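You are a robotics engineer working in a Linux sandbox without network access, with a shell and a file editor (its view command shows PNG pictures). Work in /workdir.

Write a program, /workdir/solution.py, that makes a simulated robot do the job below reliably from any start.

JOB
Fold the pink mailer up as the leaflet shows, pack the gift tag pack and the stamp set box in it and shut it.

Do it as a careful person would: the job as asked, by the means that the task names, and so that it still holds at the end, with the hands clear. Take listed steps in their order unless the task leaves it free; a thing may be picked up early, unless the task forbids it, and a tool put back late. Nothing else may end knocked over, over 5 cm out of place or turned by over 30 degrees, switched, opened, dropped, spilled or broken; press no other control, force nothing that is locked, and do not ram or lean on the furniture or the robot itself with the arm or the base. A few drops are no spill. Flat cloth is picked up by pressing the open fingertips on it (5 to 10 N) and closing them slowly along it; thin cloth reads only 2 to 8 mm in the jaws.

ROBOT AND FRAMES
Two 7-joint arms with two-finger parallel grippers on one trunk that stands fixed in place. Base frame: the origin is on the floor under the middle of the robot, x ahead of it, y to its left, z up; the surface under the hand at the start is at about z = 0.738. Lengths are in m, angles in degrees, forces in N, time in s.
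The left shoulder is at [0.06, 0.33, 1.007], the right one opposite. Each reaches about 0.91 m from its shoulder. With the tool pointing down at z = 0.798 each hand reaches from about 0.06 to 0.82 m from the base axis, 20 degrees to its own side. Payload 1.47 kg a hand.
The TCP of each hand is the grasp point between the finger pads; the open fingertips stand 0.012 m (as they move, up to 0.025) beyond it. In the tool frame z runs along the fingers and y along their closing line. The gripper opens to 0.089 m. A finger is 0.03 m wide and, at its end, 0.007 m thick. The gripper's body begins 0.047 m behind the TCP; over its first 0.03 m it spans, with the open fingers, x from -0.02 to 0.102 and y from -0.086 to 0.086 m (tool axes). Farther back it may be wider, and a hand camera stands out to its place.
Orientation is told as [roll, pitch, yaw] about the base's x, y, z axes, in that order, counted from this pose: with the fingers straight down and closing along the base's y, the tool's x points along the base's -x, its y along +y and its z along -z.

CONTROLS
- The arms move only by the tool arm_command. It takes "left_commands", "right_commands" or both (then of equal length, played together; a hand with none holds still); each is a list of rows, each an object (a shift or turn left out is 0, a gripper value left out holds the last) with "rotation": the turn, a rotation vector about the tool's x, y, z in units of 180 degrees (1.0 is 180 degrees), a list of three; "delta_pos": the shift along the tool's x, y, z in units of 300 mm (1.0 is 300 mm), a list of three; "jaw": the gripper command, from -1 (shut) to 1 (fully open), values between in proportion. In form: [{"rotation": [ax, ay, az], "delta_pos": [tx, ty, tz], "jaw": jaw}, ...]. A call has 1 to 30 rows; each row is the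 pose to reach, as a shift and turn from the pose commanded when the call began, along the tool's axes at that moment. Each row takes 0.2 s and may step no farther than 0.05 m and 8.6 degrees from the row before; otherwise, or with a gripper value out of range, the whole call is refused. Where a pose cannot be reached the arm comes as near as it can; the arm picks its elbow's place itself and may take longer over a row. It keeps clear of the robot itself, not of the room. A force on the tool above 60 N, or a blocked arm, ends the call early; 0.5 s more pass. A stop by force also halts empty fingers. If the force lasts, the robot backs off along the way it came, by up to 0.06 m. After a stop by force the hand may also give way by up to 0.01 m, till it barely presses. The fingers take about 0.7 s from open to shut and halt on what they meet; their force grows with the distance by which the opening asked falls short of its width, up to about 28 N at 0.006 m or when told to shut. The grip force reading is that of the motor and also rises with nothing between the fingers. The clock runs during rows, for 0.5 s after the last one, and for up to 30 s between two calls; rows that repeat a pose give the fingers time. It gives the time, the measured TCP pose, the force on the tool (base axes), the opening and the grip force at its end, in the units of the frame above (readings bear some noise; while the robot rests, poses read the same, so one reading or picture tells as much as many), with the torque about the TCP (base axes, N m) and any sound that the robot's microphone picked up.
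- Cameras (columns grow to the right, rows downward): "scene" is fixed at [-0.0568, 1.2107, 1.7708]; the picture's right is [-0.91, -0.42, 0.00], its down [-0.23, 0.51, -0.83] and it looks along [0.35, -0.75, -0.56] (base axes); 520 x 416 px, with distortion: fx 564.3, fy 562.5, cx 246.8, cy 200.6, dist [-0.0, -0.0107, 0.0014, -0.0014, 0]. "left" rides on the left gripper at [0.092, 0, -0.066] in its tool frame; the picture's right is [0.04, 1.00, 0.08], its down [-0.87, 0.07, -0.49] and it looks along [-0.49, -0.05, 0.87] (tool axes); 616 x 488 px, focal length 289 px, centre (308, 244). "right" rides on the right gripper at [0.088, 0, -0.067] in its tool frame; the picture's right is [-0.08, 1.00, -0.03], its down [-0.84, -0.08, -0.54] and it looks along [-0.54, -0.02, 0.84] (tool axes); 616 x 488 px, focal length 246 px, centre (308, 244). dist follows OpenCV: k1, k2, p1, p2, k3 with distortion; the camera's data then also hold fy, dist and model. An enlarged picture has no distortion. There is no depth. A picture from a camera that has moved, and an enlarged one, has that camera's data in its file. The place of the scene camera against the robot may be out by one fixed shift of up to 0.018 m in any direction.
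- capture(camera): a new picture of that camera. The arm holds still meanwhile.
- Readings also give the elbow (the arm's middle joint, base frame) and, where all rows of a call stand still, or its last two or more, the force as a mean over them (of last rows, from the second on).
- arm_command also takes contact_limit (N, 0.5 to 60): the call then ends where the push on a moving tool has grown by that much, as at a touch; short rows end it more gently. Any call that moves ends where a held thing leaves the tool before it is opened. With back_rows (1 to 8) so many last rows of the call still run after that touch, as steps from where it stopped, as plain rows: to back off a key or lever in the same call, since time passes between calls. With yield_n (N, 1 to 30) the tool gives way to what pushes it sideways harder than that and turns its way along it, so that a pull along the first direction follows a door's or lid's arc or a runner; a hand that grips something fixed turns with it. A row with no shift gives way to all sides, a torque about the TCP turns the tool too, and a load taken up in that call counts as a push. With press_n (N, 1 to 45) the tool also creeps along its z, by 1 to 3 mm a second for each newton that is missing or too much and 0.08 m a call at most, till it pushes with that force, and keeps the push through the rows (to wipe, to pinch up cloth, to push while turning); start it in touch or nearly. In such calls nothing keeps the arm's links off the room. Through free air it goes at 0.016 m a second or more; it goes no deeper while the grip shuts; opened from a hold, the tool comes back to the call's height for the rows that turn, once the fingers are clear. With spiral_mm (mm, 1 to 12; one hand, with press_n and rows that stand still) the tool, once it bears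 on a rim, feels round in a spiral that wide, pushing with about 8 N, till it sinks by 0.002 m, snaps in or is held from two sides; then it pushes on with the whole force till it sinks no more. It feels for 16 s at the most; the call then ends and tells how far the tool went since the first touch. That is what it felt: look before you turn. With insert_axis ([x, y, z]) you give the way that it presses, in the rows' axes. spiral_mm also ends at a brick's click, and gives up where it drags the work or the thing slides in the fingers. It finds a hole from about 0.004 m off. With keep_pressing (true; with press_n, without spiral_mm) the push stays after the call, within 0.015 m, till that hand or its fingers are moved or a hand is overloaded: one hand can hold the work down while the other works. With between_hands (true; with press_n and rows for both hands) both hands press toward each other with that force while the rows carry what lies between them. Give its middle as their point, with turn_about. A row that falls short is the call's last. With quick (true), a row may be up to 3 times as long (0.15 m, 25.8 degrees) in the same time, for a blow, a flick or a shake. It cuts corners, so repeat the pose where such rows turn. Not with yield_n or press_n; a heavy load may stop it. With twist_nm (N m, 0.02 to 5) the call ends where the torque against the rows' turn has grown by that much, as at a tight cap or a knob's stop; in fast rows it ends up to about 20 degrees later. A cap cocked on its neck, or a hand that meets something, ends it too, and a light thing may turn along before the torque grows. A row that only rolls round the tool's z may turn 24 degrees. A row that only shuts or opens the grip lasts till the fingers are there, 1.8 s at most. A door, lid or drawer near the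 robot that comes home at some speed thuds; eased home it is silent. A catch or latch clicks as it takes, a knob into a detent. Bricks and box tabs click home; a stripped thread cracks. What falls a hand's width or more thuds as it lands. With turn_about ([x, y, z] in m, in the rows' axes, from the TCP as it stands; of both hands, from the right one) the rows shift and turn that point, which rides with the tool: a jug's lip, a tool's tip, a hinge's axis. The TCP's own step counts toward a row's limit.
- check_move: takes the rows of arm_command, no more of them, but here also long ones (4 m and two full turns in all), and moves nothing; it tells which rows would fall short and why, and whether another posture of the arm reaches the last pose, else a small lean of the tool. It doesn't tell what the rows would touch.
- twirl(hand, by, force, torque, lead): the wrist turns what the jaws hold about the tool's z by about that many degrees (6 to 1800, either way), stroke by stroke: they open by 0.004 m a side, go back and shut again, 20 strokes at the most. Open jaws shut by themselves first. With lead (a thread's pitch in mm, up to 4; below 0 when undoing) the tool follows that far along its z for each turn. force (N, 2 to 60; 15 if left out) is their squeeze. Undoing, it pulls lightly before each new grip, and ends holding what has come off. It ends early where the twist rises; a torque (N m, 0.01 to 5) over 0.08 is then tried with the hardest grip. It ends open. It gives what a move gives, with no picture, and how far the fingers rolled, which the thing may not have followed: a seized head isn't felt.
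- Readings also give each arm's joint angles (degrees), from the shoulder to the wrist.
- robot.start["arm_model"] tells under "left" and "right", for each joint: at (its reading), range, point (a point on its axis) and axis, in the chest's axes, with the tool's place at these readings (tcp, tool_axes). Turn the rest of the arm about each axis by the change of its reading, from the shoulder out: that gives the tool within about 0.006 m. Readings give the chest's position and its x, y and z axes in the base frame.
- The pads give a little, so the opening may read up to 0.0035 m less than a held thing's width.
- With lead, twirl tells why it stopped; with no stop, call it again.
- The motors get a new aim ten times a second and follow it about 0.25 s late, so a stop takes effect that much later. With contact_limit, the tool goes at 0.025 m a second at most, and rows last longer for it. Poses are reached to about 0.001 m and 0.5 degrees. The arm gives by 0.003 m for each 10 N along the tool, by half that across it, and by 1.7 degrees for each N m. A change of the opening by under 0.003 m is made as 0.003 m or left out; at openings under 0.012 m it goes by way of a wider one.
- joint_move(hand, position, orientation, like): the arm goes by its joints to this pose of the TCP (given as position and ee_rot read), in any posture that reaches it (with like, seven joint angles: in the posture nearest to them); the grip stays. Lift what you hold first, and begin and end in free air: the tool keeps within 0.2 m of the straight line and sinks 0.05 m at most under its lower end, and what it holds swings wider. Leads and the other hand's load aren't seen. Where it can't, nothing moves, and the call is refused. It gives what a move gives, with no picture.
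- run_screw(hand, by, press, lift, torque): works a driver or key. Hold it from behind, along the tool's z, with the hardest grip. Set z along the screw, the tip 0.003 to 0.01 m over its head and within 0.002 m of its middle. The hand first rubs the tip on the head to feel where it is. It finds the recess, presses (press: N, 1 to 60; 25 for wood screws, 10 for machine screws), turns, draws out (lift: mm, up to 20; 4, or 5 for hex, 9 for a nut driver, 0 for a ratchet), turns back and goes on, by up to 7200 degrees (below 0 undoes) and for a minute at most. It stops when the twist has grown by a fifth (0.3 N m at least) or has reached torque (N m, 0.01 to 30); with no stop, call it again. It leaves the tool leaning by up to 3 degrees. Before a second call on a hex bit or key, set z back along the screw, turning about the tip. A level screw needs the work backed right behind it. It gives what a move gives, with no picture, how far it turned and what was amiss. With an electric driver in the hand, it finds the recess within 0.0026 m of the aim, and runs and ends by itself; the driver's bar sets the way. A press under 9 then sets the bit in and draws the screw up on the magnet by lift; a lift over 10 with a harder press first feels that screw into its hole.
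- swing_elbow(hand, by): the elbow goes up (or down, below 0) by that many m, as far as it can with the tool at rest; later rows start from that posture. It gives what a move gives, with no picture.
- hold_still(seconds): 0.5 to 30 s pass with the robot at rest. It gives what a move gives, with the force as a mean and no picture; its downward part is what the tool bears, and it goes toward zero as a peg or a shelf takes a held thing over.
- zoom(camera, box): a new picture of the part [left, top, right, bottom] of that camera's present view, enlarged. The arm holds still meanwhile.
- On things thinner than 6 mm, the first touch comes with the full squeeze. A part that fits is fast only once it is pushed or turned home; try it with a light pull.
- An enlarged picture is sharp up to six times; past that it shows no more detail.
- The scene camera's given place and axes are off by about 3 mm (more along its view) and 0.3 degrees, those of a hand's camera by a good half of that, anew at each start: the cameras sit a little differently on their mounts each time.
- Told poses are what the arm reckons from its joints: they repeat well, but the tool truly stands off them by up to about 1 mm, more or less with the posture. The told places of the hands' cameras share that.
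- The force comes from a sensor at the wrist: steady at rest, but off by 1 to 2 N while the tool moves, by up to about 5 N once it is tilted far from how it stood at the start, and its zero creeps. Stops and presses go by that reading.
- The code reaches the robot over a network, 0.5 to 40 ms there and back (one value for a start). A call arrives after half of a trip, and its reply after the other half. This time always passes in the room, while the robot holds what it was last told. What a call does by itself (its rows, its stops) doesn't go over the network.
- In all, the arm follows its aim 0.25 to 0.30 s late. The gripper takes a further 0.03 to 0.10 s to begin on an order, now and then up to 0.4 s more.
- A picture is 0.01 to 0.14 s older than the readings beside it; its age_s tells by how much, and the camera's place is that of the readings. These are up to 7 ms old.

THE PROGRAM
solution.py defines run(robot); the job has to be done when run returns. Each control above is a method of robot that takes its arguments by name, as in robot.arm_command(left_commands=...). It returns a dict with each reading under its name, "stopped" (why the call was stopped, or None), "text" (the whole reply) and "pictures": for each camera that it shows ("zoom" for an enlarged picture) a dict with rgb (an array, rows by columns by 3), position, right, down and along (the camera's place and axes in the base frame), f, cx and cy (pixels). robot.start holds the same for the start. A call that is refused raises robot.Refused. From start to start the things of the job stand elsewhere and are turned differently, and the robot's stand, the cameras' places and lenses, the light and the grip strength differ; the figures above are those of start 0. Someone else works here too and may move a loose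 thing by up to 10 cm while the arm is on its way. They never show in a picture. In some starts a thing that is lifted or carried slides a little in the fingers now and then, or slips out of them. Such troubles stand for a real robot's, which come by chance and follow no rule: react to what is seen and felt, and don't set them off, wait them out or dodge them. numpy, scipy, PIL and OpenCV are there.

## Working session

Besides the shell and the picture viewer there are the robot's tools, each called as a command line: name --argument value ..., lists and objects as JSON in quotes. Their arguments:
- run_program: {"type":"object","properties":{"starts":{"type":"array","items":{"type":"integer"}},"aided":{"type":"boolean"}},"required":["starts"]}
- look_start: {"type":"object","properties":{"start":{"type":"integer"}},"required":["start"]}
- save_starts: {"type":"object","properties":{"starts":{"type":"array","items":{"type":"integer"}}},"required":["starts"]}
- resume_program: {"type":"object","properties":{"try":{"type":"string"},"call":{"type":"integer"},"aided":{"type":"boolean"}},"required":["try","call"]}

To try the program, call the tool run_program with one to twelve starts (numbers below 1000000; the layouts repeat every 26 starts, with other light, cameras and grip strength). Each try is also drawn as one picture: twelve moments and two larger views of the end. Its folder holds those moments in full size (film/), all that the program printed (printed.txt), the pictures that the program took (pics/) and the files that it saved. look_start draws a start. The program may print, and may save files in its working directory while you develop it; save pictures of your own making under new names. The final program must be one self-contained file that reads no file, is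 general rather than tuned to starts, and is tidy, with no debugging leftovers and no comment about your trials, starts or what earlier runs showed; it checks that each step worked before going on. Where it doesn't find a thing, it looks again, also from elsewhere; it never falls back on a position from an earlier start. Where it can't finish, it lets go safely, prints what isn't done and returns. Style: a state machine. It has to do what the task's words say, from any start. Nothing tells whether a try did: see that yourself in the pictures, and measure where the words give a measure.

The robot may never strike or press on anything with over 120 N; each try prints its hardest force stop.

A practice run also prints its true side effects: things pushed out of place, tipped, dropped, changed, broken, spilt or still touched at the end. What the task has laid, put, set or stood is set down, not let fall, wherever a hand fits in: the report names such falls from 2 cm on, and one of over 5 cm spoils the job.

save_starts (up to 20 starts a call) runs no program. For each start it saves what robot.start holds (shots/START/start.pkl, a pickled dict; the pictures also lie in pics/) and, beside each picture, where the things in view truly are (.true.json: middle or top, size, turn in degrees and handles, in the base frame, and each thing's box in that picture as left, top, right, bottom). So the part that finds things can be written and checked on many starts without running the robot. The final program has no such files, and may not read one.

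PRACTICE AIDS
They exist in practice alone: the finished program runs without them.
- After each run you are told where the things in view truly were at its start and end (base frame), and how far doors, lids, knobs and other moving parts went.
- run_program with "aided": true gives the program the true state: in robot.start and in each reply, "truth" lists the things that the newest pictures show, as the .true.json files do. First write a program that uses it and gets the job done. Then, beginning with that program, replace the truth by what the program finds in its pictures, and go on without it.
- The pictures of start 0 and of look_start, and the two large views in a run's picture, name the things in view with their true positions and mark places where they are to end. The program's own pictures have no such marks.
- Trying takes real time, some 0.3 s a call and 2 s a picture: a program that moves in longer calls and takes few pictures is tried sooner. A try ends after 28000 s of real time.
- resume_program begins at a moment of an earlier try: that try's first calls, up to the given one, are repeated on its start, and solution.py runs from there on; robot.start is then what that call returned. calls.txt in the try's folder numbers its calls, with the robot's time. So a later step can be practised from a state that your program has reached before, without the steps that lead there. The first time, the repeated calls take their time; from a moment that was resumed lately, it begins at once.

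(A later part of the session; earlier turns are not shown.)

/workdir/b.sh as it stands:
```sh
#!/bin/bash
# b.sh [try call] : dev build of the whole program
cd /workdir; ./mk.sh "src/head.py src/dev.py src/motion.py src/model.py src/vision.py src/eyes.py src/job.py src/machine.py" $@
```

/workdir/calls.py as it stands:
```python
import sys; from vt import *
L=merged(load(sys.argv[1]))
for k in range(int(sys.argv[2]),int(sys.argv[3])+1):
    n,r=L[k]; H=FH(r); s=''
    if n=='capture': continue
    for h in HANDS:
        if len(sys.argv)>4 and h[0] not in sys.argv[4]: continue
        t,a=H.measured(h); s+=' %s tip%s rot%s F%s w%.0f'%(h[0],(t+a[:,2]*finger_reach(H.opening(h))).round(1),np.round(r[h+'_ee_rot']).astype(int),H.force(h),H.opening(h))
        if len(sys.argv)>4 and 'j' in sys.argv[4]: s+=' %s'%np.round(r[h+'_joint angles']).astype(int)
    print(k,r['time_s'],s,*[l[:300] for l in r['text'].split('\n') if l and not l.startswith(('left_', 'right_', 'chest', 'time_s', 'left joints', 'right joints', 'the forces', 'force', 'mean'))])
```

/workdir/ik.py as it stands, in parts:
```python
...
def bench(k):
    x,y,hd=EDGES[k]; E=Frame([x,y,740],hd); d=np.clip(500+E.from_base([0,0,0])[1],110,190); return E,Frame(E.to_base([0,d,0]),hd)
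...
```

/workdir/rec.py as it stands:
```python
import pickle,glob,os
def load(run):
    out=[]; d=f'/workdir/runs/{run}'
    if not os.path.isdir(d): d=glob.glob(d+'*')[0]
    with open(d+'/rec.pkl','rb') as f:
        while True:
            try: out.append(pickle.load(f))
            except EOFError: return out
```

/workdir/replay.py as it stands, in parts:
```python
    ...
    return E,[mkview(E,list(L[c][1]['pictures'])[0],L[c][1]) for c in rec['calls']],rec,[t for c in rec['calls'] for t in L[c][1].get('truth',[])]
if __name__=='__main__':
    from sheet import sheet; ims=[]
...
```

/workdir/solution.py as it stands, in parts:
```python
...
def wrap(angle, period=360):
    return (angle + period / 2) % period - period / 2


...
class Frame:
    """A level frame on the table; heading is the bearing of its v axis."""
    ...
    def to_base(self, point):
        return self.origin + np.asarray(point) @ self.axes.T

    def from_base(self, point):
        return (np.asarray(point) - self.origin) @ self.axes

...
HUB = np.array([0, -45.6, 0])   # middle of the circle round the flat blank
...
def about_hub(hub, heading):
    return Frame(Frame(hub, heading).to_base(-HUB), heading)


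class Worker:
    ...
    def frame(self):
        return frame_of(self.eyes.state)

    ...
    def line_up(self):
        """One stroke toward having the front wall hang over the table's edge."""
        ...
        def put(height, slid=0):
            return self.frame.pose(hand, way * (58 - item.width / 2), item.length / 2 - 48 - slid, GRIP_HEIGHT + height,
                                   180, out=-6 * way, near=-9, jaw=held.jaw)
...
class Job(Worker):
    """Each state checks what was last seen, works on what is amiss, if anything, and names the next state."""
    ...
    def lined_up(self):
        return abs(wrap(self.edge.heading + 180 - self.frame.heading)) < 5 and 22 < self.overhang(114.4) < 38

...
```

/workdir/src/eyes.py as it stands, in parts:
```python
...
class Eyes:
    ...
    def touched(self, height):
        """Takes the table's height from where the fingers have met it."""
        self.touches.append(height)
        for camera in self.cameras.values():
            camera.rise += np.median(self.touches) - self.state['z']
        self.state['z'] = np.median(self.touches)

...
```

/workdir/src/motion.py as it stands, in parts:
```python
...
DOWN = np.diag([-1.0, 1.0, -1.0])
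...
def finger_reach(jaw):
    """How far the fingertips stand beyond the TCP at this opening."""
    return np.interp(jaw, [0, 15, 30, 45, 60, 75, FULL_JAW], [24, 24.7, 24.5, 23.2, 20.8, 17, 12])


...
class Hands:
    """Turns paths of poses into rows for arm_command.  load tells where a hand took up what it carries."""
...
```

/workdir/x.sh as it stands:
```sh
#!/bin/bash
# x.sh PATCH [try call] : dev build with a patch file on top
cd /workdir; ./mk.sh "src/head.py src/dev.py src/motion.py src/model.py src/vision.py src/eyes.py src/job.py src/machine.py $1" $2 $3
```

View /workdir/runs/063_start18/film.png

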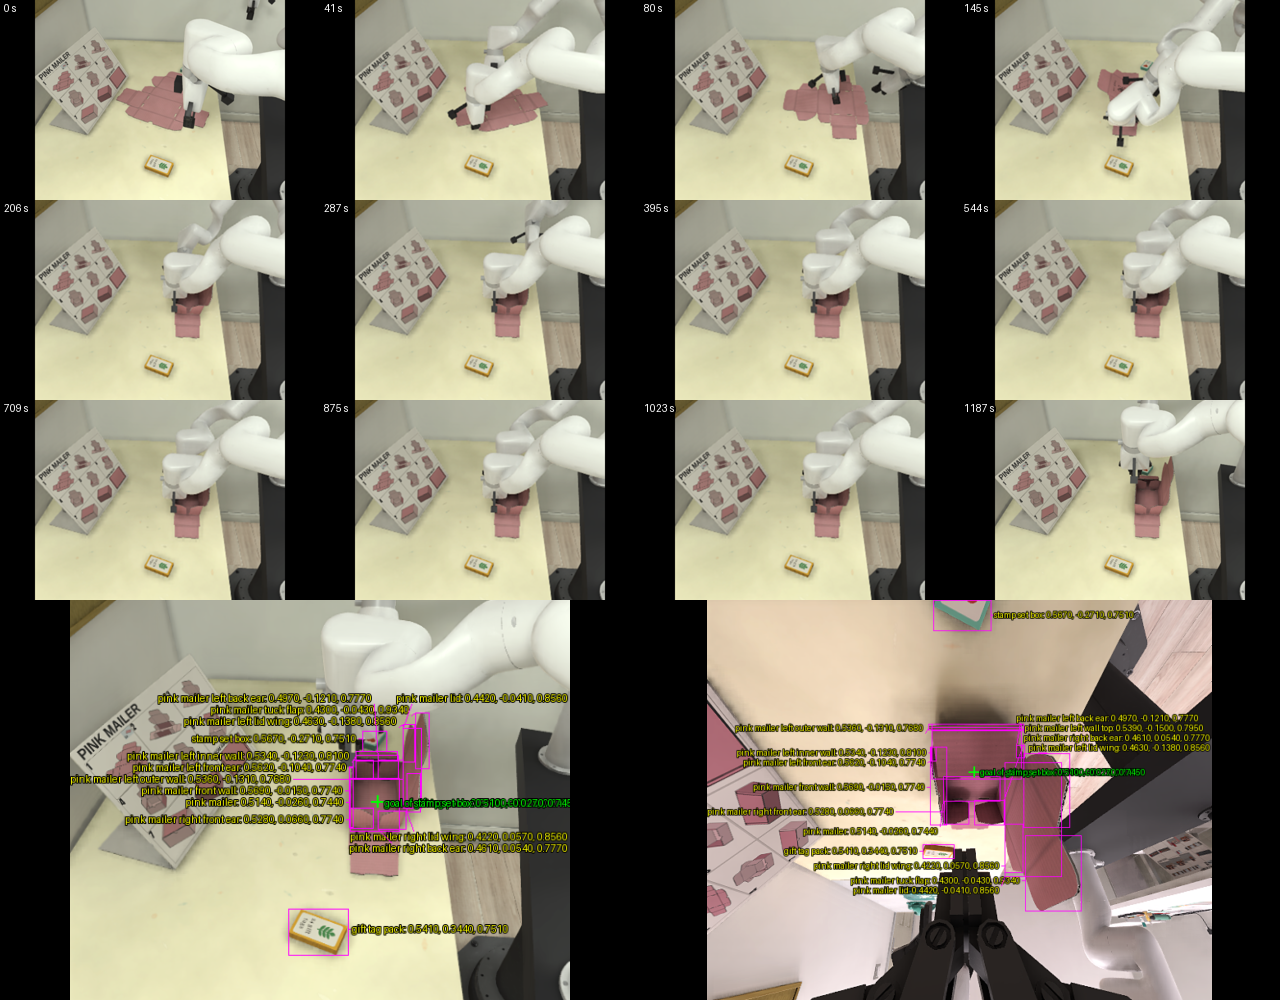

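View /workdir/runs/063_start16/film.png

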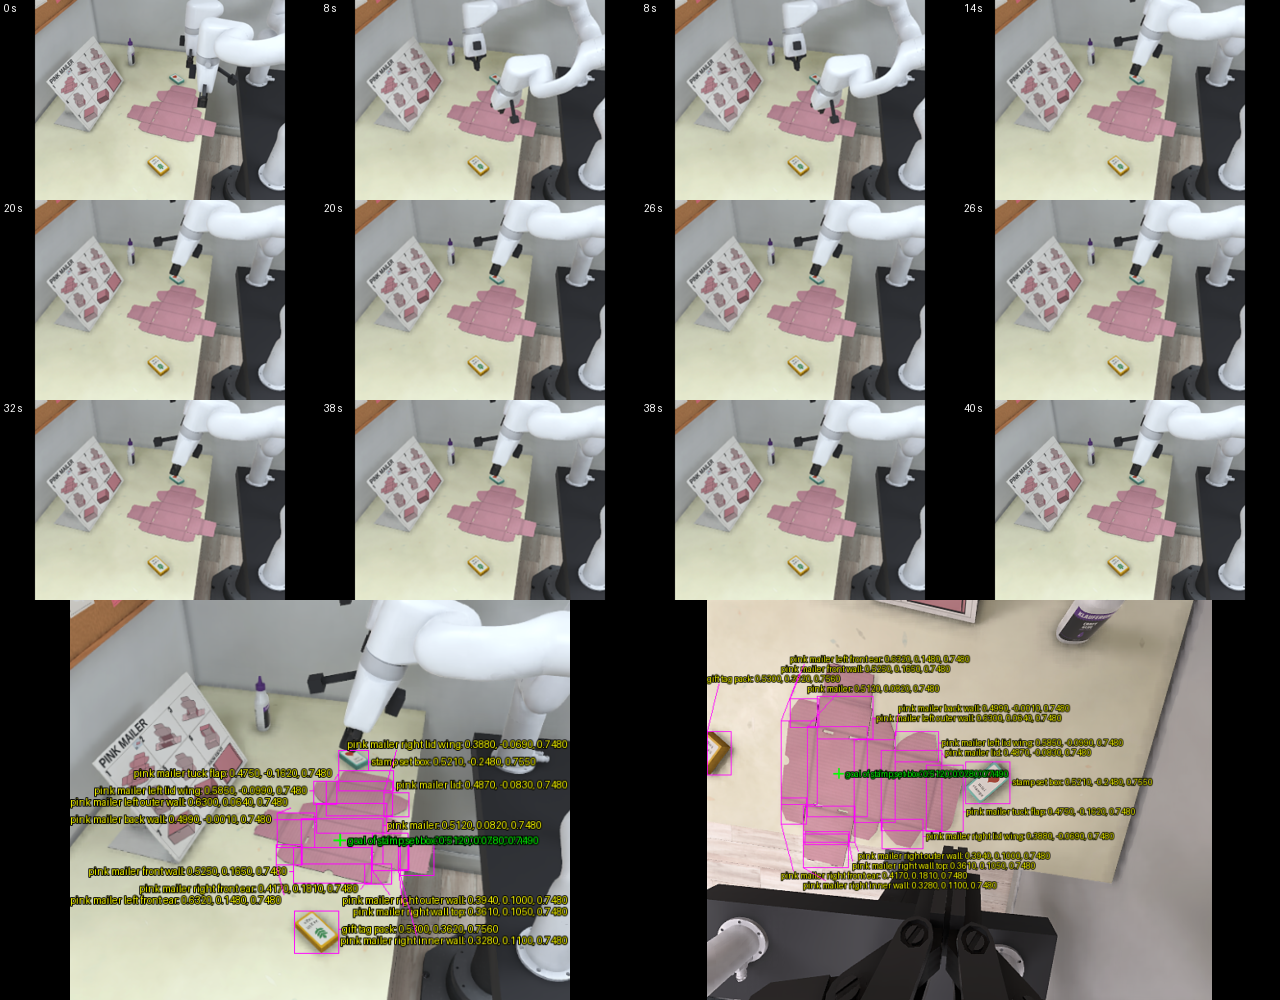

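```bash
cd /workdir && cat > plan.py <<'E'
"""offline check of the line-up planner over hub depths and headings"""
import sys, importlib.util, types
spec = importlib.util.spec_from_file_location('S', '/workdir/final/solution.py'); S = importlib.util.module_from_spec(spec); spec.loader.exec_module(S)
globals().update({k: v for k, v in vars(S).items() if not k.startswith('__')})
def trial(dist, eh, lat, depth, h, verbose=False):
    J = Job.__new__(Job); J.shoulder = {'left': np.array([60,330.]), 'right': np.array([60,-330.])}
    J.edge = Frame(Frame([0,0,0],eh).to_base([lat,dist,0]), eh)
    J.eyes = types.SimpleNamespace(); put = lambda f: setattr(J.eyes, 'state', dict(x=f.origin[0], y=f.origin[1], z=0, heading=wrap(f.heading)))
    put(about_hub(J.edge.to_base([1,depth,0]), h)); us = [0]; vs = [depth]
    def slide(fr, a, b):
        put(Frame(fr[-1].origin + [1,1,0], fr[-1].heading)); p = J.edge.from_base(J.frame.to_base(HUB)); us.append(abs(p[0])); vs.append(p[1])
        if verbose: print(a, p.round(), round(wrap(J.frame.heading - eh)))
    J.slide = slide
    try:
        for n in range(9):
            if J.lined_up(): break
            J.line_up()
    except Trouble: n = 'X'
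    return n, max(us), min(vs)
if __name__ == '__main__':
  for dist, depths in ((295,(150,190,235,290)), (370,(120,150,190,235,290)), (455,(120,150,190,235))):
    for depth in depths:
      for eh, lat in ((0,0),(16,150),(16,-150),(0,150)):
        R = [trial(dist, eh, lat, depth, h + eh) for h in range(0, 360, 8)]
        print(dist, depth, '%3d %4d' % (eh, lat), ''.join(str(r[0]) for r in R), 'u%.0f v%.0f' % (max(r[1] for r in R), min(r[2] for r in R)))
E
python3 plan.py; ./b.sh
```

```text
295 150   0    0 333333322222222222222111122222222222222333333 u2 v130
295 150  16  150 333333322222222222222111122222222222222333333 u1 v130
295 150  16 -150 3XXXXXX33333222222222111122222222222233333333 u1 v130
295 150   0  150 333333322222222222222111122222222222222333333 u2 v130
295 190   0    0 333333322222222222222111122222222222222333333 u2 v130
295 190  16  150 333333322222222222222111122222222222222333333 u1 v130
295 190  16 -150 3XXXX4333222222222222111122222222222X33333333 u1 v130
295 190   0  150 333333322222222222222111122222222222222333333 u2 v130
295 235   0    0 433333333333333222222111122222233333333333333 u2 v130
295 235  16  150 433333333333333222222111122222233333333333333 u1 v130
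295 235  16 -150 444433333333333222222111122222233333344444344 u1 v130
295 235   0  150 433344443333333222222111122222233333333333433 u2 v130
295 290   0    0 444444444333333222222111122222233333344444444 u2 v130
295 290  16  150 444444444333333222222111122222233333344444444 u1 v130
295 290  16 -150 544444444333333222222111122222233333344444555 u1 v130
295 290   0  150 444444444333333222222111122222233333344444444 u2 v130
370 120   0    0 433344333333333222222111122222233333333444333 u2 v120
370 120  16  150 433344444333333222222111122222233334444444333 u1 v120
370 120  16 -150 433XXXXXXXX3333222221111122222233333333333334 u1 v120
370 120   0  150 44333333333333322222211112222223333XXXX333333 u2 v120
370 150   0    0 333333322222222222222111122222222222222333333 u2 v130
370 150  16  150 333333322222222222222111122222222222222333333 u1 v130
370 150  16 -150 333333322222222222222111122222222222333333333 u1 v130
370 150   0  150 333333332222222222222111122222222222222333333 u2 v130
370 190   0    0 333333322222222222222111122222222222222333333 u2 v130
370 190  16  150 333333322222222222222111122222222222222333333 u1 v130
370 190  16 -150 333333322222222222222111122222222222223333333 u1 v130
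370 190   0  150 333333322222222222222111122222222222222333333 u2 v130
370 235   0    0 433344443333333222222111122222233333334444333 u2 v130
370 235  16  150 433344433333333222222111122222233333344444333 u1 v130
370 235  16 -150 434433333333333222222111122222233333344444334 u1 v130
370 235   0  150 443344444333333222222111122222233333333333333 u2 v130
370 290   0    0 444444444333333222222111122222233333344444444 u2 v130
370 290  16  150 544444444333333222222111122222233333344444444 u1 v130
370 290  16 -150 544444444333333222222111122222233333344444445 u1 v130
370 290   0  150 444444444333333222222111122222233333344444444 u2 v130
455 120   0    0 4443333XXXX333322222211112222223333XXXX333344 u2 v120
455 120  16  150 5333333XXXX333322222111112222223333XXXXX44445 u2 v120
455 120  16 -150 4333333XXXX4433222221111122222233333333333334 u2 v120
455 120   0  150 44334433333333322222211111222223333XXXX333333 u2 v120
455 150   0    0 333333332222222222222111122222222222223333333 u2 v130
455 150  16  150 4333333222222222222221111222222222233X4444444 u1 v130
455 150  16 -150 333333322222222222222111122222222222233333333 u1 v130
455 150   0  150 33333333X222222222222111122222222222222333333 u2 v130
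455 190   0    0 333333333222222222222111122222222222233333333 u2 v130
455 190  16  150 333333333222222222222111122222222222233333333 u1 v130
455 190  16 -150 333333322222222222222111122222222222222333333 u1 v130
455 190   0  150 333333322222222222222111122222222222223333333 u2 v130
455 235   0    0 444344444333333222222111122222233333344444344 u2 v130
455 235  16  150 433344444433333222222111122222233333344444445 u1 v130
455 235  16 -150 433333333333333222222111122222233333344444434 u1 v130
455 235   0  150 443344444333333222222111122222233334444444333 u2 v130
```

run_program --starts '[18]' --aided true

```text
start 18: the program ran to its end; ended at 589 s after 341 calls; force stops 0; side effects: swap box front is still touched; picture: runs/064_start18/film.png
truly, at the start (base frame, m): pink mailer middle [0.623, 0.039, 0.744], turned 172.0 degrees; gift tag pack middle [0.541, 0.344, 0.751], turned 83.0 degrees; pink mailer inside top [0.622, 0.035, 0.745], turned 172.0 degrees; stamp set box middle [0.57, -0.285, 0.751], turned -12.0 degrees; pink mailer right front ear middle [0.527, 0.136, 0.744], turned to -0.0 degrees (shut 90.0, open 0.0); pink mailer right inner wall middle [0.438, 0.065, 0.744], turned to 0.0 degrees (shut 90.0, open 0.0); pink mailer right wall top middle [0.471, 0.06, 0.744], turned to 0.0 degrees (shut 90.0, open 0.0); pink mailer right outer wall middle [0.505, 0.056, 0.744], turned to -0.0 degrees (shut 90.0, open 0.0); pink mailer front wall middle [0.635, 0.122, 0.744], turned to 0.0 degrees (shut 90.0, open 0.0); pink mailer right back ear middle [0.504, -0.028, 0.744], turned to 0.0 degrees (shut 90.0, open 0.0); pink mailer left front ear middle [0.742, 0.106, 0.744], turned to -0.0 degrees (shut 90.0, open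 0.0); pink mailer back wall middle [0.611, -0.045, 0.744], turned to -0.0 degrees (shut 90.0, open 0.0)
truly, at the end (base frame, m): pink mailer middle [0.513, -0.025, 0.744], turned 102.0 degrees; gift tag pack middle [0.541, 0.344, 0.751], turned 83.0 degrees; pink mailer inside top [0.51, -0.026, 0.746], turned 102.0 degrees; stamp set box middle [0.566, -0.272, 0.751], turned -13.0 degrees; pink mailer front wall middle [0.568, -0.014, 0.774], turned to 87.6 degrees (shut 90.0, open 0.0); pink mailer right front ear middle [0.527, 0.066, 0.774], turned to 86.7 degrees (shut 90.0, open 0.0); pink mailer right back ear middle [0.46, 0.055, 0.777], turned to 78.7 degrees (shut 90.0, open 0.0); pink mailer right outer wall middle [0.489, 0.091, 0.745], turned to 0.6 degrees (shut 90.0, open 0.0); pink mailer back wall middle [0.455, -0.037, 0.774], turned to 80.2 degrees (shut 90.0, open 0.0); pink mailer left front ear middle [0.562, -0.104, 0.774], turned to 85.4 degrees (shut 90.0, open 0.0); pink mailer right wall top middle [0.483, 0.124, 0.745], turned to 0.2 degrees (shut 90.0, open 0.0); pink mailer lid middle [0.442, -0.04, 0.856], turned to 0.7 degrees (shut 90.0, open 0.0); pink mailer left inner wall middle [0.533, -0.122, 0.809], turned to 73.5 degrees (shut 90.0, open 0.0); pink mailer right lid wing middle [0.422, 0.057, 0.856], turned to 0.2 degrees (shut 90.0, open 0.0); pink mailer left back ear middle [0.496, -0.12, 0.776], turned to 80.7 degrees (shut 90.0, open 0.0); pink mailer left outer wall middle [0.535, -0.13, 0.768], turned to 51.9 degrees (shut 90.0, open 0.0)
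truly, parts that move: pink mailer right front ear turns from 90 (shut) to 0 (open) degrees: -0 at the start, -22.1 to 156.1 on the way, 86.7 at the end; pink mailer right inner wall turns from 90 (shut) to 0 (open) degrees: 0 at the start, 0 to 0.4 on the way, 0.3 at the end; pink mailer right wall top turns from 90 (shut) to 0 (open) degrees: 0 at the start, -0.4 to 0.2 on the way, 0.2 at the end; pink mailer right outer wall turns from 90 (shut) to 0 (open) degrees: -0 at the start, -0 to 8.5 on the way, 0.6 at the end; pink mailer front wall turns from 90 (shut) to 0 (open) degrees: 0 at the start, 0 to 144.4 on the way, 87.6 at the end; pink mailer right back ear turns from 90 (shut) to 0 (open) degrees: 0 at the start, -16.9 to 142.9 on the way, 78.7 at the end; pink mailer left front ear turns from 90 (shut) to 0 (open) degrees: -0 at the start, -22.1 to 153.6 on the way, 85.4 at the end; pink mailer back wall turns from 90 (shut) to 0 (open) degrees: -0 at the start, -0 to 143.9 on the way, 80.2 at the end
```

```bash
cd /workdir && cut -c1-190 runs/064_start18/log.txt | sed -n 1,75p
```

```text
edge [366.9 -57.8 744.3] 11.5
  #10 stamp [  -6. -329.   -0.] err[-2. -2. -1.] -0 t0
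#13 18s gripped 11 R:w44.5 M(623 39 744) 82 t0
#15 20s down -0 R:w44.5 M(623 39 744) 82 t0
touched 746.3
#29 42s slid 50 {'left': array([133.8,  82. ])} L:F(3 2 5)e(0 0 0) R:F(-2 -0 8)e(-1 2 0) M(513 14 744) 132 t0
  #33 see ERR(2 -1 4) -1
  #36 see ERR(2 0 4) -1
touched 746.1
#42 62s slid 63 {'left': array([182. , -49.5])} L:F(-4 2 5)e(-0 0 0) R:F(2 -1 8)e(-0 -1 0) M(484 -32 744) -167 t0
  #46 see ERR(0 -3 4) -1
  #49 see ERR(0 -1 4) -0
touched 745.1 742.4
#52 74s slid -2 {'left': array([175., -50.]), 'right': array([-175.,  -50.])} L:F(-0 2 4)e(0 0 0) R:F(0 2 6)e(0 0 0) M(448 -38 744) -168 t0
  #56 see ERR(1 -3 4) -1
  #59 see ERR(0 0 4) -1
#61 82s press L:F(-4 -2 21)e(0 0 0) M(445 -38 744) -168 t0
#62 86s folded L:F(-4 4 23)e(0 5 -0) R:F(-1 -3 2)e(-1 -0 0) M(451 -39 744) -168 t0 fw=127
#65 95s held 152 L:F(-4 4 23)e(0 5 -0) R:F(-0 -3 9)e(-0 1 3) M(451 -39 744) -168 t0 fw=144 lfe=-22 rfe=-22
  #72 see ERR(1 -3 4) -1 fw=84/85? lfe=-9/-9 rfe=-9/-9
  #76 see ERR(-1 3 4) -1
#77 110s gripped 2.7 M(449 -39 744) -169 t0 fw=85 lfe=-9 rfe=-9
#78 116s turned M(597 -8 744) 12 t0 fw=100
#79 118s left M(597 -6 744) 12 t0 fw=85
  #82 untwist r -32>-3
  #84 see ERR(1 3 4) -1
  #87 see ERR(1 -2 4) -2
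#89 127s press side L:F(-5 -2 17)e(0 0 0) M(600 -10 744) 11 t0
#90 130s upright L:F(-6 -1 23)e(3 3 -0) R:F(1 -2 -0)e(-1 -1 1) M(605 -12 744) 11 t0 bw=70 lid=12 tf=4
#91 133s folded L:F(-6 -1 22)e(3 3 -0) R:F(1 -2 4)e(0 0 1) M(605 -12 744) 12 t0 bw=122 lid=1 tf=1
#95 143s held 153 L:F(-5 -0 22)e(4 3 -0) R:F(2 -4 9)e(0 1 4) M(606 -12 744) 12 t0 bw=144 lbe=-17 rbe=-17
#97 147s released L:F(-6 -1 23)e(4 3 -0) M(606 -12 744) 12 t0 bw=83 lbe=-4 rbe=-4
  #103 untwist r 43>5
  #105 see ERR(0 2 4) -1 bw=83/82? lbe=-5/-4 rbe=-4/-4
  #108 see ERR(-2 2 4) -1
#109 160s gripped 2.7 M(604 -13 744) 11 t0
#110 162s held M(517 -27 744) 11 t0 bw=81 fw=88
  #111 see ERR(-1 3 4) -1
#113 167s ear folded M(516 -27 744) 11 t0 lbe=143
#116 174s ear folded M(517 -27 744) 11 t0 lbe=79 lfe=155
  #121 see ERR(-1 3 4) -1 lbe=84/79 lfe=91/87
#122 183s left M(517 -26 744) 11 t0 fw=85 lfe=87
  #125 see ERR(-1 2 4) -1
  #128 see ERR(0 3 4) -1
#129 189s gripped 2.7 M(518 -25 744) 10 t0 bw=79
#130 190s held M(514 -26 744) 11 t0 fw=88
  #131 see ERR(-0 1 4) -0
#133 195s ear folded M(513 -26 744) 11 t0 bw=81 rbe=146
#136 203s ear folded R:F(-1 -2 -0)e(-1 -0 1) M(515 -26 744) 12 t0 bw=78 rbe=81 rfe=152
  #141 see ERR(-0 1 4) -0 rbe=86/81 rfe=89/85
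#142 211s held M(514 -26 744) 11 t0 rfe=85
  #143 see ERR(0 1 4) -0
#145 216s lid pushed R:F(-1 -1 -0)e(-1 -0 1) M(514 -26 744) 11 t0 bw=84 rlw=2
#146 218s lifted R:F(-2 -3 10)e(-1 1 5) M(514 -23 758) 11 t9 low=8
#148 220s lowered R:F(-1 -1 -1)e(-0 -1 0) M(514 -25 744) 11 t0 low=1 riw=7 row=24 rwt=8
#149 222s level L:F(-2 0 -1)e(-1 1 1) R:F(0 -0 3)e(0 2 3) M(514 -24 744) 11 t0 bw=81 rbe=90 rfe=90 riw=17 row=90 rwt=63
#150 224s down R:F(-1 -0 2)e(-1 -1 -1) M(514 -24 744) 11 t0 riw=91 rwt=67
#151 226s g L:F(2 0 2)e(0 1 1) R:F(-2 -0 -2)e(0 -0 -2) M(514 -25 745) 11 t0 riw=116 rwt=64
#152 229s i L:F(2 1 1)e(-0 1 0) R:F(-2 -3 7)e(-2 1 6) R:w13.3 M(515 -25 744) 12 t0
#153 230s j M(514 -24 744) 11 t0 riw=107 rwt=56
#154 233s down M(514 -25 744) 11 t0 bw=84 riw=104 row=88 rwt=54
#155 235s g L:F(3 -0 1)e(1 1 2) R:F(-3 0 -2)e(-0 0 -1) M(514 -26 745) 11 t1 riw=122 row=90
#156 238s i L:F(3 1 1)e(-0 1 1) R:F(-2 -4 12)e(-1 2 6) R:w13.3 M(515 -25 744) 12 t0 riw=119 rwt=60
#157 239s j M(514 -24 744) 11 t0 riw=109 row=89 rwt=54
#158 242s down M(513 -25 744) 11 t0 riw=105 rwt=52
#159 244s g L:F(3 -0 2)e(1 1 1) R:F(-3 0 -2)e(-1 -0 -1) M(514 -26 745) 11 t1 riw=122 row=90 rwt=54
#160 246s i L:F(3 0 2)e(0 1 0) R:F(-3 -2 8)e(-1 2 6) R:w14.0 M(515 -25 744) 11 t0 riw=120 rwt=60
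#161 248s j M(514 -25 744) 11 t0 riw=111 rwt=53
#162 251s down M(514 -25 744) 11 t0 riw=106 row=88
#163 253s g L:F(3 -0 2)e(2 0 2) R:F(-3 0 -2)e(-1 -0 -1) M(514 -26 745) 11 t1 riw=122 row=90
#164 255s i L:F(2 1 1)e(0 1 0) R:F(-2 -1 8)e(-1 2 6) R:w13.7 M(515 -25 744) 12 t0 riw=120 rwt=59
#165 257s j M(514 -25 744) 11 t0 riw=111 rwt=53
#166 260s down M(514 -24 744) 11 t0 riw=106 row=88
#167 261s g L:F(3 -0 1)e(2 1 1) R:F(-3 0 -2)e(-1 -0 -1) M(514 -27 745) 11 t0 riw=123 row=90
#168 264s i L:F(3 0 2)e(0 1 0) R:F(-2 -0 8)e(-1 2 7) R:w14.0 M(515 -25 744) 11 t0 riw=120 rwt=59
```

```bash
cd /workdir && cat > /tmp/zs.py <<'E'
import sys,re; sys.path.insert(0,'/workdir')
from rec import load
import numpy as np
for run in sys.argv[1:]:
    L=load(run); txt=open(f'/workdir/runs/{run}/log.txt').read()
    z=[x for x in L[0][1]['truth'] if x['name']=='pink mailer'][0]['centre'][2]*1000-1.5
    vz=float(re.search(r'edge \[\s*\S+\s+\S+\s+([\d.]+)',txt).group(1))
    T=[ '/'.join('%.1f'%(float(a)-z) for a in l.split()[1:]) for l in txt.split('\n') if l.startswith('touched')]
    def at(call,name):
        for i in range(call,0,-1):
            r=L[i][1]
            if isinstance(r,str): continue
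            for x in r.get('truth',[]):
                if x['name']=='pink mailer '+name: return '%.0f'%x['now']
    out=[]
    held=[(int(a),b) for a,b in re.findall(r'#(\d+) \d+s held (\d+)',txt)]
    for (c,b),n in zip(held,('front wall','back wall')): out.append(f'{b}>{at(c,n)}')
    for c,tag in re.findall(r'#(\d+) \d+s (released|lid pushed|level)',txt)[:5]: out.append(tag[:3]+at(int(c),'back wall'))
    print(run,'vis%.1f'%(vz-z),'touch',*T,'|',*out,'downs',len(re.findall(r's j ',txt)))
E
python3 /tmp/zs.py 042_start6 043_start0 043_start1 043_start2 047_start4 047_start5 047_start8 051_start11 051_start12 051_start5 051_start9 054_start26 054_start27 054_start28 054_start29 054_start31 054_start35 064_start18; python3 calls.py 064_start18 25 30 l;  python3 calls.py 064_start18 39 43 l; python3 calls.py 064_start18 50 53 lr
```

```text
042_start6 vis3.8 touch 0.8 0.1/0.3 | 152>147 152>148 rel87 lid88 lev84 lid90 lev90 downs 0
043_start0 vis-1.3 touch 0.4 0.1 0.1 0.2/0.1 | 154>151 152>148 rel87 downs 0
043_start1 vis0.1 touch 1.2 0.7 0.9/0.9 | 154>151 151>149 rel88 lid89 lev85 lid91 lev90 downs 0
043_start2 vis-0.6 touch 0.8 -0.4 1.4 0.9/-0.2 | 151>147 151>150 rel89 lid89 lev85 lid91 lev90 downs 0
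047_start4 vis2.7 touch 0.4 0.2/1.2 | 153>149 152>148 rel87 lid88 lev84 lid90 lev90 downs 0
047_start5 vis5.9 touch 2.0 0.9/1.3 | 152>149 downs 0
047_start8 vis4.6 touch 0.8 0.6 0.5/0.8 | 151>145 152>146 rel86 lid86 lev83 lid91 lev90 downs 0
051_start11 vis1.3 touch 0.5 0.7/0.8 | 153>150 152>148 rel86 lid87 lev84 lid91 lev90 downs 5
051_start12 vis4.4 touch -0.1/1.5 | 152>148 152>149 rel88 lid88 lev85 lid91 lev90 downs 3
051_start5 vis6.0 touch 1.8 1.0/1.3 | 151>148 152>148 rel87 lid87 lev84 lid91 lev90 downs 5
051_start9 vis3.1 touch 0.4 0.3/0.0 | 154>153 151>149 rel88 lid88 lev85 lid91 lev91 downs 12
054_start26 vis0.0 touch 0.2 0.4 0.2 0.3/0.3 | 152>147 152>149 rel88 lid88 lev84 lid91 lev90 downs 3
054_start27 vis-1.4 touch 0.9 0.3 0.8/0.4 | 151>147 152>148 rel87 lid87 lev84 lid90 lev90 downs 4
054_start28 vis6.7 touch 0.0 -0.2 0.5 -0.2/-0.2 | 152>149 152>149 rel87 lid88 lev85 lid90 lev90 downs 3
054_start29 vis4.7 touch 0.3 0.3/0.2 | 151>147 153>149 rel88 lid88 lev86 lid91 lev89 downs 4
054_start31 vis0.1 touch -0.2 0.5/-0.1 | 152>148 152>150 rel88 lid89 lev85 lid88 lev87 downs 10
054_start35 vis3.8 touch 1.3 0.7/0.3 | 152>147 152>147 rel86 lid86 lev83 lid91 lev90 downs 2
064_start18 vis1.8 touch 3.8 3.6 2.6/-0.1 | 152>144 153>144 rel83 lid84 lev81 lid84 lev81 downs 30
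25 29.9  l tip[792.2  94.  853. ] rot[  2  15 171] F[ 0.3 -0.1  0.1] w0
26 31.4  l tip[791.7  94.5 752.3] rot[  2  15 171] F[-0.1  0.1 -0.2] w0
27 33.6  l tip[793.7  94.  750.3] rot[  2  15 171] F[-0.1  0.7  4.1] w0
28 40.1  l tip[612.9 174.4 746.3] rot[   1    3 -147] F[3.7 1.  5.2] w0
29 41.9  l tip[573.4 173.1 746.1] rot[   0    3 -139] F[3.6 1.2 4.6] w0
30 43.0  l tip[572.1 172.1 767.5] rot[   0    3 -139] F[ 0.1 -0.1  0.3] w0
39 51.5  l tip[696.7  80.5 752. ] rot[  0   3 132] F[ 0.2  0.  -0.2] w0
40 53.6  l tip[698.5  79.4 746.9] rot[  0   3 132] F[-0.7  1.1  4.9] w0
41 60.2  l tip[540.5 161.8 746. ] rot[   0    3 -175] F[3.9 0.9 4.3] w0
42 61.9  l tip[507.5 157.5 745.7] rot[   0    3 -166] F[4.1 0.9 5. ] w0
43 63.1  l tip[505.8 156.3 766.4] rot[   0    2 -166] F[ 0.4 -0.1 -0.3] w0
50 68.7  l tip[515.6 155.5 754.3] rot[   0    3 -167] F[0.3 0.1 0.1] w0 r tip[ 597.  -184.4  754.1] rot[   0    3 -167] F[ 0.2 -0.2  0.7] w0
51 70.8  l tip[515.5 155.5 745.9] rot[   0    3 -167] F[-1.3  0.8  4.5] w0 r tip[ 597.5 -183.7  743.2] rot[   0    3 -167] F[-2.6 -0.7  4.8] w0
52 73.6  l tip[478.3 147.1 745.6] rot[   0    3 -169] F[2.4 0.6 3.9] w0 r tip[ 548.  -196.8  743.2] rot[   0    3 -168] F[2.4 0.5 5.6] w0
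53 74.7  l tip[477.9 148.1 766.7] rot[   0    3 -169] F[0.5 0.  0. ] w0 r tip[ 546.5 -196.4  763.9] rot[   0    3 -168] F[-0.1  0.1  0.3] w0
```

```bash
cd /workdir && cat > /tmp/tf.py <<'E'
import sys,re; sys.path.insert(0,'/workdir')
from rec import load
from plan import *
L=load(sys.argv[1])
for spec in sys.argv[2:]:
    c=int(spec[1:]); h={'l':'left','r':'right'}[spec[0]]; r=L[c][1]
    m=[x for x in r['truth'] if x['name']=='pink mailer'][0]; F=Frame(np.array(m['centre'])*1000-Z*1.5,m['yaw']-90)
    A=Rotation.from_euler('xyz',r[h+'_ee_rot'],degrees=True).as_matrix()@DOWN; p=np.array(r[h+'_position'])*1000; w=r[h+'_grip_width']*1000
    C=np.array([F.from_base(p+A@[x,y,finger_reach(w)]) for x in (-15,15) for y in (-7-w/2,7+w/2)]); C=C[np.argsort(C[:,2])]
    print(spec,'w%.1f'%w,'corners',*[c.round(1) for c in C[:3]],'F',(np.array(r[h+'_wrist_force'])@F.axes).round(1))
E
python3 /tmp/tf.py 064_start18 l27 l29 l40 l42 l51 r51 l52 r52 l61 l89; echo; python3 calls.py 054_start26 0 0 lr; grep "press \|slid" runs/054_start26/log.txt | cut -c1-90
```

```text
l27 w0.0 corners [146.3  84.3   3.7] [145.9  70.3   4.2] [175.2  83.8  11.5] F [-0.2  0.7  4.1]
l29 w0.0 corners [136.2  71.1   2.8] [136.5  85.1   2.9] [166.2  70.6   4.4] F [ 3.5 -1.5  4.6]
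l40 w0.0 corners [189.5 -62.7   3.6] [175.5 -62.6   3.6] [189.4 -92.7   5.2] F [0.2 1.3 4.9]
l42 w0.0 corners [186.  -50.4   2.5] [172.  -50.7   2.5] [186.8 -80.3   3.9] F [-0.  -4.2  5. ]
l51 w0.0 corners [181.9 -63.1   2.6] [167.9 -63.    2.7] [181.6 -93.1   4.2] F [1.1 1.1 4.5]
r51 w0.0 corners [-1.671e+02 -6.070e+01 -1.000e-01] [-181.1  -60.6   -0. ] [-167.4  -90.7    1.5] F [-0.1  2.7  4.8]
l52 w0.0 corners [167.9 -53.1   2.3] [181.9 -53.2   2.4] [167.6 -83.    3.9] F [ 0.1 -2.5  3.9]
r52 w0.0 corners [-169.   -49.9   -0.2] [-1.83e+02 -4.98e+01 -1.00e-01] [-169.2  -79.8    1.6] F [-0.  -2.5  5.6]
l61 w67.5 corners [-20.7 -42.3   4.8] [ 60.8 -44.6   4.9] [-19.8 -13.1  11.7] F [ 3.9  1.4 21.4]
l89 w56.9 corners [-162.4  -25.6    4.9] [-161.6   45.3    5.1] [-137.8  -25.9   22.1] F [-4.8 -2.  16.6]

0 0.0  l tip[636.8 195.2 964. ] rot[0 0 0] F[0. 0. 0.] w89 r tip[ 416.5 -201.9 1056.5] rot[0 0 0] F[0. 0. 0.] w89
#32 42s slid -50 {'right': array([182. ,  49.5])} L:F(-0 -1 8)e(-2 1 0) R:F(3 3 5)e(0 0 0)
#45 66s slid -110 {'right': array([-133.8,   82. ])} L:F(0 -1 7)e(-1 -0 -0) R:F(-2 4 5)e(0
#59 83s slid -21 {'left': array([182. ,  49.5])} L:F(-1 -4 4)e(0 0 0) R:F(1 -0 9)e(-1 2 0)
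#69 95s slid 1 {'left': array([175., -50.]), 'right': array([-175.,  -50.])} L:F(-1 2 5)e(
#78 104s press R:F(3 -2 23)e(0 0 0) R:w68.7 M(412 -66 740) 170 t0
#107 150s press side R:F(5 -3 19)e(-0 -0 0) M(572 -93 740) -10 t0
slid -3.0
slid 0.5
```

```bash
cd /workdir && python3 - <<'E'
import sys; sys.path.insert(0,'/workdir')
from rec import load
import numpy as np
np.set_printoptions(precision=1,suppress=True)
for run in ('064_start18','054_start26','047_start5'):
    s=load(run)[0][1]
    for h in ('left','right'):
        m=s['arm_model'][h]; A=np.array(m['tool_axes']); p=s['pictures'][h]
        print(run,h,(np.array(m['tcp'])-m['point'][6])@A.T*1000,(np.array(m['tcp'])-m['point'][5])@A.T*1000,np.array(m['point'][1])*1000,(np.array(p['position'])-s[h+'_position'])*1000)
print(list(s))
print(load('064_start18')[0][1]['text'][:1500])
E
grep -n "pressed\|down -\?[0-9]" runs/0{42,43,47,51,54}_*/log.txt | awk '{print $1,$3,$4,$5}' | sed 's/runs.//;s/.log.txt:[0-9]*//' | tr '\n' ';' | cut -c1-3500
```

```text
064_start18 left [ -0.    0.  149.8] [-58.5 -48.4 246.8] [ 60. 330.   0.] [-90.8   4.   67.2]
064_start18 right [ -0.    0.1 149.8] [-55.5 -51.9 246.9] [  60. -330.    0.] [-88.5  -1.2  65.6]
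054_start26 left [  0.1  -0.  149.8] [-71.  -26.9 246.9] [ 60. 330.   0.] [-91.8   1.9  69.7]
054_start26 right [  0.   -0.  149.8] [-51.4  56.  246.8] [  60. -330.    0.] [-82.3  -3.5  65.7]
047_start5 left [ -0.   -0.1 149.8] [-63.6 -41.7 246.7] [ 60. 330.   0.] [-85.7   4.6  65.6]
047_start5 right [  0.   -0.  149.8] [-65.1  39.2 246.8] [  60. -330.    0.] [-90.7  -5.3  69.5]
['stopped', 'text', 'time_s', 'left_position', 'left_ee_rot', 'left_wrist_force', 'left_moment', 'left_grip_width', 'left_finger_force', 'left_joint angles', 'left_elbow', 'right_position', 'right_ee_rot', 'right_wrist_force', 'right_moment', 'right_grip_width', 'right_finger_force', 'right_joint angles', 'right_elbow', 'chest position', 'chest axes', 'truth', 'pictures', 'arm_model']
time_s: 0.0
left_position: [0.4543, 0.2813, 0.9855]
left_ee_rot: [-0.4, -0.2, -0.1]
left_wrist_force: [0.0, 0.0, 0.0]
left_moment: [0.0, 0.0, 0.0]
left_grip_width: 0.0889
left_finger_force: 0.1
left_joint angles: [86.8, -43.4, -63.5, 126.5, -38.6, 78.9, -140.3]
left_elbow: [0.0969, 0.5171, 1.2362]
right_position: [0.286, -0.5176, 1.005]
right_ee_rot: [0.0, 0.0, -0.1]
right_wrist_force: [0.0, 0.0, 0.0]
right_moment: [0.0, 0.0, 0.0]
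right_grip_width: 0.0889
right_finger_force: 0.1
right_joint angles: [-46.5, -36.8, 5.4, 142.9, 3.4, 73.9, 136.9]
right_elbow: [-0.028, -0.2289, 1.273]
chest position: [0.0002, -0.0, 1.0071]
chest axes: [[1.0, -0.0001, 0.0], [0.0001, 1.0, 0.0], [0.0, 0.0, 1.0]]
042_start6:#130 pressed 64 L:F(-1;042_start6:#157 pressed 65 R:F(3;042_start6:#179 down 3 L:w48.0;042_start6:#197 down 4 M(456;042_start6:#260 pressed 60 L:F(-1;043_start0:#14 down -3 R:w53.2;043_start1:#14 down -2 L:w49.3;043_start1:#155 pressed 64 R:F(2;043_start1:#182 pressed 65 L:F(-2;043_start1:#204 down 1 L:w49.0;043_start1:#222 down 3 R:w42.2;043_start1:#285 pressed 60 R:F(0;043_start2:#14 down -1 R:w49.0;043_start2:#215 pressed 65 R:F(2;043_start2:#241 pressed 65 L:F(-4;043_start2:#266 down -1 L:w50.0;047_start4:#142 pressed 65 L:F(-1;047_start4:#169 pressed 66 L:F(-4;047_start4:#206 pressed 64 L:F(-3;047_start4:#226 pressed 64 L:F(-3;047_start5:#16 down -1 R:w46.5;047_start8:#146 pressed 65 L:F(-1;047_start8:#173 pressed 65 L:F(-1;047_start8:#196 down 5 L:w47.2;047_start8:#214 down 3 R:w47.2;047_start8:#281 pressed 60 L:F(-1;051_start11:#138 pressed 65 L:F(-1;051_start11:#169 pressed 65 L:F(-3;051_start11:#192 down 3 L:F(-0;051_start11:#210 down 4 L:w45.1;051_start11:#277 pressed 60 L:F(-1;051_start12:#126 pressed 66 L:F(-1;051_start12:#155 pressed 65 L:F(-1;051_start12:#215 down 5 L:w46.8;051_start12:#236 down 3 R:w43.7;051_start5:#16 down -1 R:w46.5;051_start5:#155 pressed 64 L:F(0;051_start5:#185 pressed 64 L:F(-4;051_start5:#208 down -2 L:w53.2;051_start5:#229 down -1 L:F(-0;051_start5:#250 down -2 L:w53.2;051_start9:#141 pressed 67 L:F(-3;051_start9:#167 pressed 65 L:F(-3;051_start9:#193 pressed 65 L:F(2;054_start26:#18 down -1 R:w53.1;054_start26:#181 pressed 65 L:F(1;054_start26:#211 pressed 65 L:F(-2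;054_start26:#233 down -2 M(496;054_start26:#276 down 2 L:w44.1;054_start26:#339 pressed 60 L:F(2;054_start27:#16 down -4 L:F(-0;054_start27:#164 pressed 65 L:F(-1;054_start27:#196 pressed 65 L:F(-3;054_start27:#219 down 3 L:w49.0;054_start27:#238 down 4 R:w42.2;054_start27:#303 pressed 61 R:F(1;054_start28:#16 down -1 R:w48.8;054_start28:#175 pressed 65 R:F(1;054_start28:#204 pressed 65 L:F(-4;054_start28:#227 down 4 L:w49.6;054_start28:#249 down 5 R:w48.5;054_start28:#315 pressed 60 R:F(2;054_start29:#137 pressed 65 L:F(-1;054_start29:#169 pressed 65 L:F(-1;054_start29:#191 down -0 M(488;054_start29:#209 down 5 M(487;054_start29:#273 pressed 60 L:F(-1;054_start31:#17 down -1 R:w46.8;054_start31:#163 pressed 65 L:F(-0;054_start31:#180 pressed 64 L:F(-1;054_start31:#217 pressed 66 L:F(-5;054_start31:#234 pressed 66 L:F(-4;054_start35:#136 pressed 65 L:F(-2;054_start35:#164 pressed 64 L:F(-1;054_start35:#186 down -1 M(504;054_start35:#204 down 1 M(505;054_start35:#268 pressed 60 L:F(-1;
```

```bash
cd /workdir; grep -h " bw=[0-9]*/" runs/0{42,43,47,51,54,64}_*/log.txt | grep -o "bw=[0-9/]*" | tr '\n' ' '; cat > src/xq.py <<'E'
_mv = Hands.move
def _move(self, paths, *a, **k):
    r = _mv(self, paths, *a, **k)
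    if CALL[0] == 145:
        job = JOB[0]; job.eyes.touches = []; job.eyes.touched(742.4); job.edge.origin[2] = job.bench.origin[2] = 742.4
    if CALL[0] > 164: raise RuntimeError('end')
    return r
Hands.move = _move
E
./x.sh src/xq.py 064_start18 145
```

```text
bw=88/87 bw=87/87 bw=88/88 bw=89/89 bw=67/30 bw=87/86 bw=85/85 bw=87/86 bw=88/87 bw=87/87 bw=88/88 bw=88/87 bw=87/86 bw=88/87 bw=88/87 bw=89/88 bw=86/85 bw=83/82 
```

resume_program --try "064_start18" --call 145 --aided true

```text
start 18: the program ran to its end; ended at 246 s after 19 calls; force stops 1, the hardest at 60 N; side effects: none; picture: runs/065_start18/film.png
truly, at the start (base frame, m): pink mailer middle [0.623, 0.039, 0.744], turned 172.0 degrees; gift tag pack middle [0.541, 0.344, 0.751], turned 83.0 degrees; pink mailer inside top [0.622, 0.035, 0.745], turned 172.0 degrees; stamp set box middle [0.57, -0.285, 0.751], turned -12.0 degrees; pink mailer right front ear middle [0.527, 0.136, 0.744], turned to -0.0 degrees (shut 90.0, open 0.0); pink mailer right inner wall middle [0.438, 0.065, 0.744], turned to 0.0 degrees (shut 90.0, open 0.0); pink mailer right wall top middle [0.471, 0.06, 0.744], turned to 0.0 degrees (shut 90.0, open 0.0); pink mailer right outer wall middle [0.505, 0.056, 0.744], turned to -0.0 degrees (shut 90.0, open 0.0); pink mailer front wall middle [0.635, 0.122, 0.744], turned to 0.0 degrees (shut 90.0, open 0.0); pink mailer right back ear middle [0.504, -0.028, 0.744], turned to 0.0 degrees (shut 90.0, open 0.0); pink mailer left front ear middle [0.742, 0.106, 0.744], turned to -0.0 degrees (shut 90.0, open 0.0); pink mailer back wall middle [0.611, -0.045, 0.744], turned to -0.0 degrees (shut 90.0, open 0.0)
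truly, at the end (base frame, m): pink mailer middle [0.512, -0.021, 0.744], turned 101.0 degrees; gift tag pack middle [0.541, 0.344, 0.751], turned 83.0 degrees; pink mailer inside top [0.508, -0.022, 0.745], turned 101.0 degrees; stamp set box middle [0.573, -0.311, 0.751], turned -13.0 degrees; pink mailer right lid wing middle [0.427, 0.064, 0.857], turned to 0.2 degrees (shut 90.0, open 0.0); pink mailer left lid wing middle [0.465, -0.131, 0.857], turned to 1.4 degrees (shut 90.0, open 0.0); pink mailer tuck flap middle [0.438, -0.035, 0.935], turned to 1.1 degrees (shut 90.0, open 0.0); pink mailer right front ear middle [0.529, 0.07, 0.775], turned to 86.7 degrees (shut 90.0, open 0.0); pink mailer right back ear middle [0.462, 0.06, 0.776], turned to 78.8 degrees (shut 90.0, open 0.0); pink mailer lid middle [0.446, -0.034, 0.856], turned to 1.2 degrees (shut 90.0, open 0.0); pink mailer left front ear middle [0.56, -0.1, 0.775], turned to 85.3 degrees (shut 90.0, open 0.0); pink mailer left back ear middle [0.495, -0.115, 0.776], turned to 80.6 degrees (shut 90.0, open 0.0); pink mailer right wall top middle [0.484, 0.129, 0.744], turned to 0.3 degrees (shut 90.0, open 0.0); pink mailer right inner wall middle [0.478, 0.162, 0.745], turned to 0.4 degrees (shut 90.0, open 0.0); pink mailer right outer wall middle [0.49, 0.096, 0.744], turned to 0.4 degrees (shut 90.0, open 0.0); pink mailer left wall top middle [0.54, -0.171, 0.744], turned to 0.2 degrees (shut 90.0, open 0.0)
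truly, parts that move: pink mailer right front ear turns from 90 (shut) to 0 (open) degrees: -0 at the start, -22.1 to 156.1 on the way, 86.7 at the end; pink mailer right inner wall turns from 90 (shut) to 0 (open) degrees: 0 at the start, 0 to 0.4 on the way, 0.4 at the end; pink mailer right wall top turns from 90 (shut) to 0 (open) degrees: 0 at the start, -0.4 to 0.3 on the way, 0.3 at the end; pink mailer right outer wall turns from 90 (shut) to 0 (open) degrees: -0 at the start, -0 to 8.5 on the way, 0.4 at the end; pink mailer front wall turns from 90 (shut) to 0 (open) degrees: 0 at the start, 0 to 144.4 on the way, 85.4 at the end; pink mailer right back ear turns from 90 (shut) to 0 (open) degrees: 0 at the start, -16.9 to 142.9 on the way, 78.8 at the end; pink mailer left front ear turns from 90 (shut) to 0 (open) degrees: -0 at the start, -22.1 to 153.6 on the way, 85.3 at the end; pink mailer back wall turns from 90 (shut) to 0 (open) degrees: -0 at the start, -0 to 143.9 on the way, 82.5 at the end
While rolling the side walls: stopped in row 7 (right hand): the force on the tool passed its limit at 60 N (the readings are from after the stop); the commanded pose is now the measured one
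```

```bash
cd /workdir && sed -n '/RESUMED/,$p' runs/065_start18/log.txt | cut -c1-170
```

```text
=== RESUMED
#145 216s lid pushed R:F(-1 -1 -0)e(-1 -0 1) M(514 -26 744) 11 t0 bw=84 rlw=2
#146 226s TROUBLE roll_side_wall>_move>move: stopped in row 7 (right hand): the force on the tool passed its limit at 60 N (the readings are from after the stop); the com
EXC KeyError('right outer wall') ['run:1471', 'run:1420', 'on_recover:1407', 'watch:806', 'measure:724']
ARM l u457 z338 j3 14 j4 137 j5 100 j7 109
ARM r u305 z391 j3 171 j4 164 j5 87 j7 103
real time 45
```

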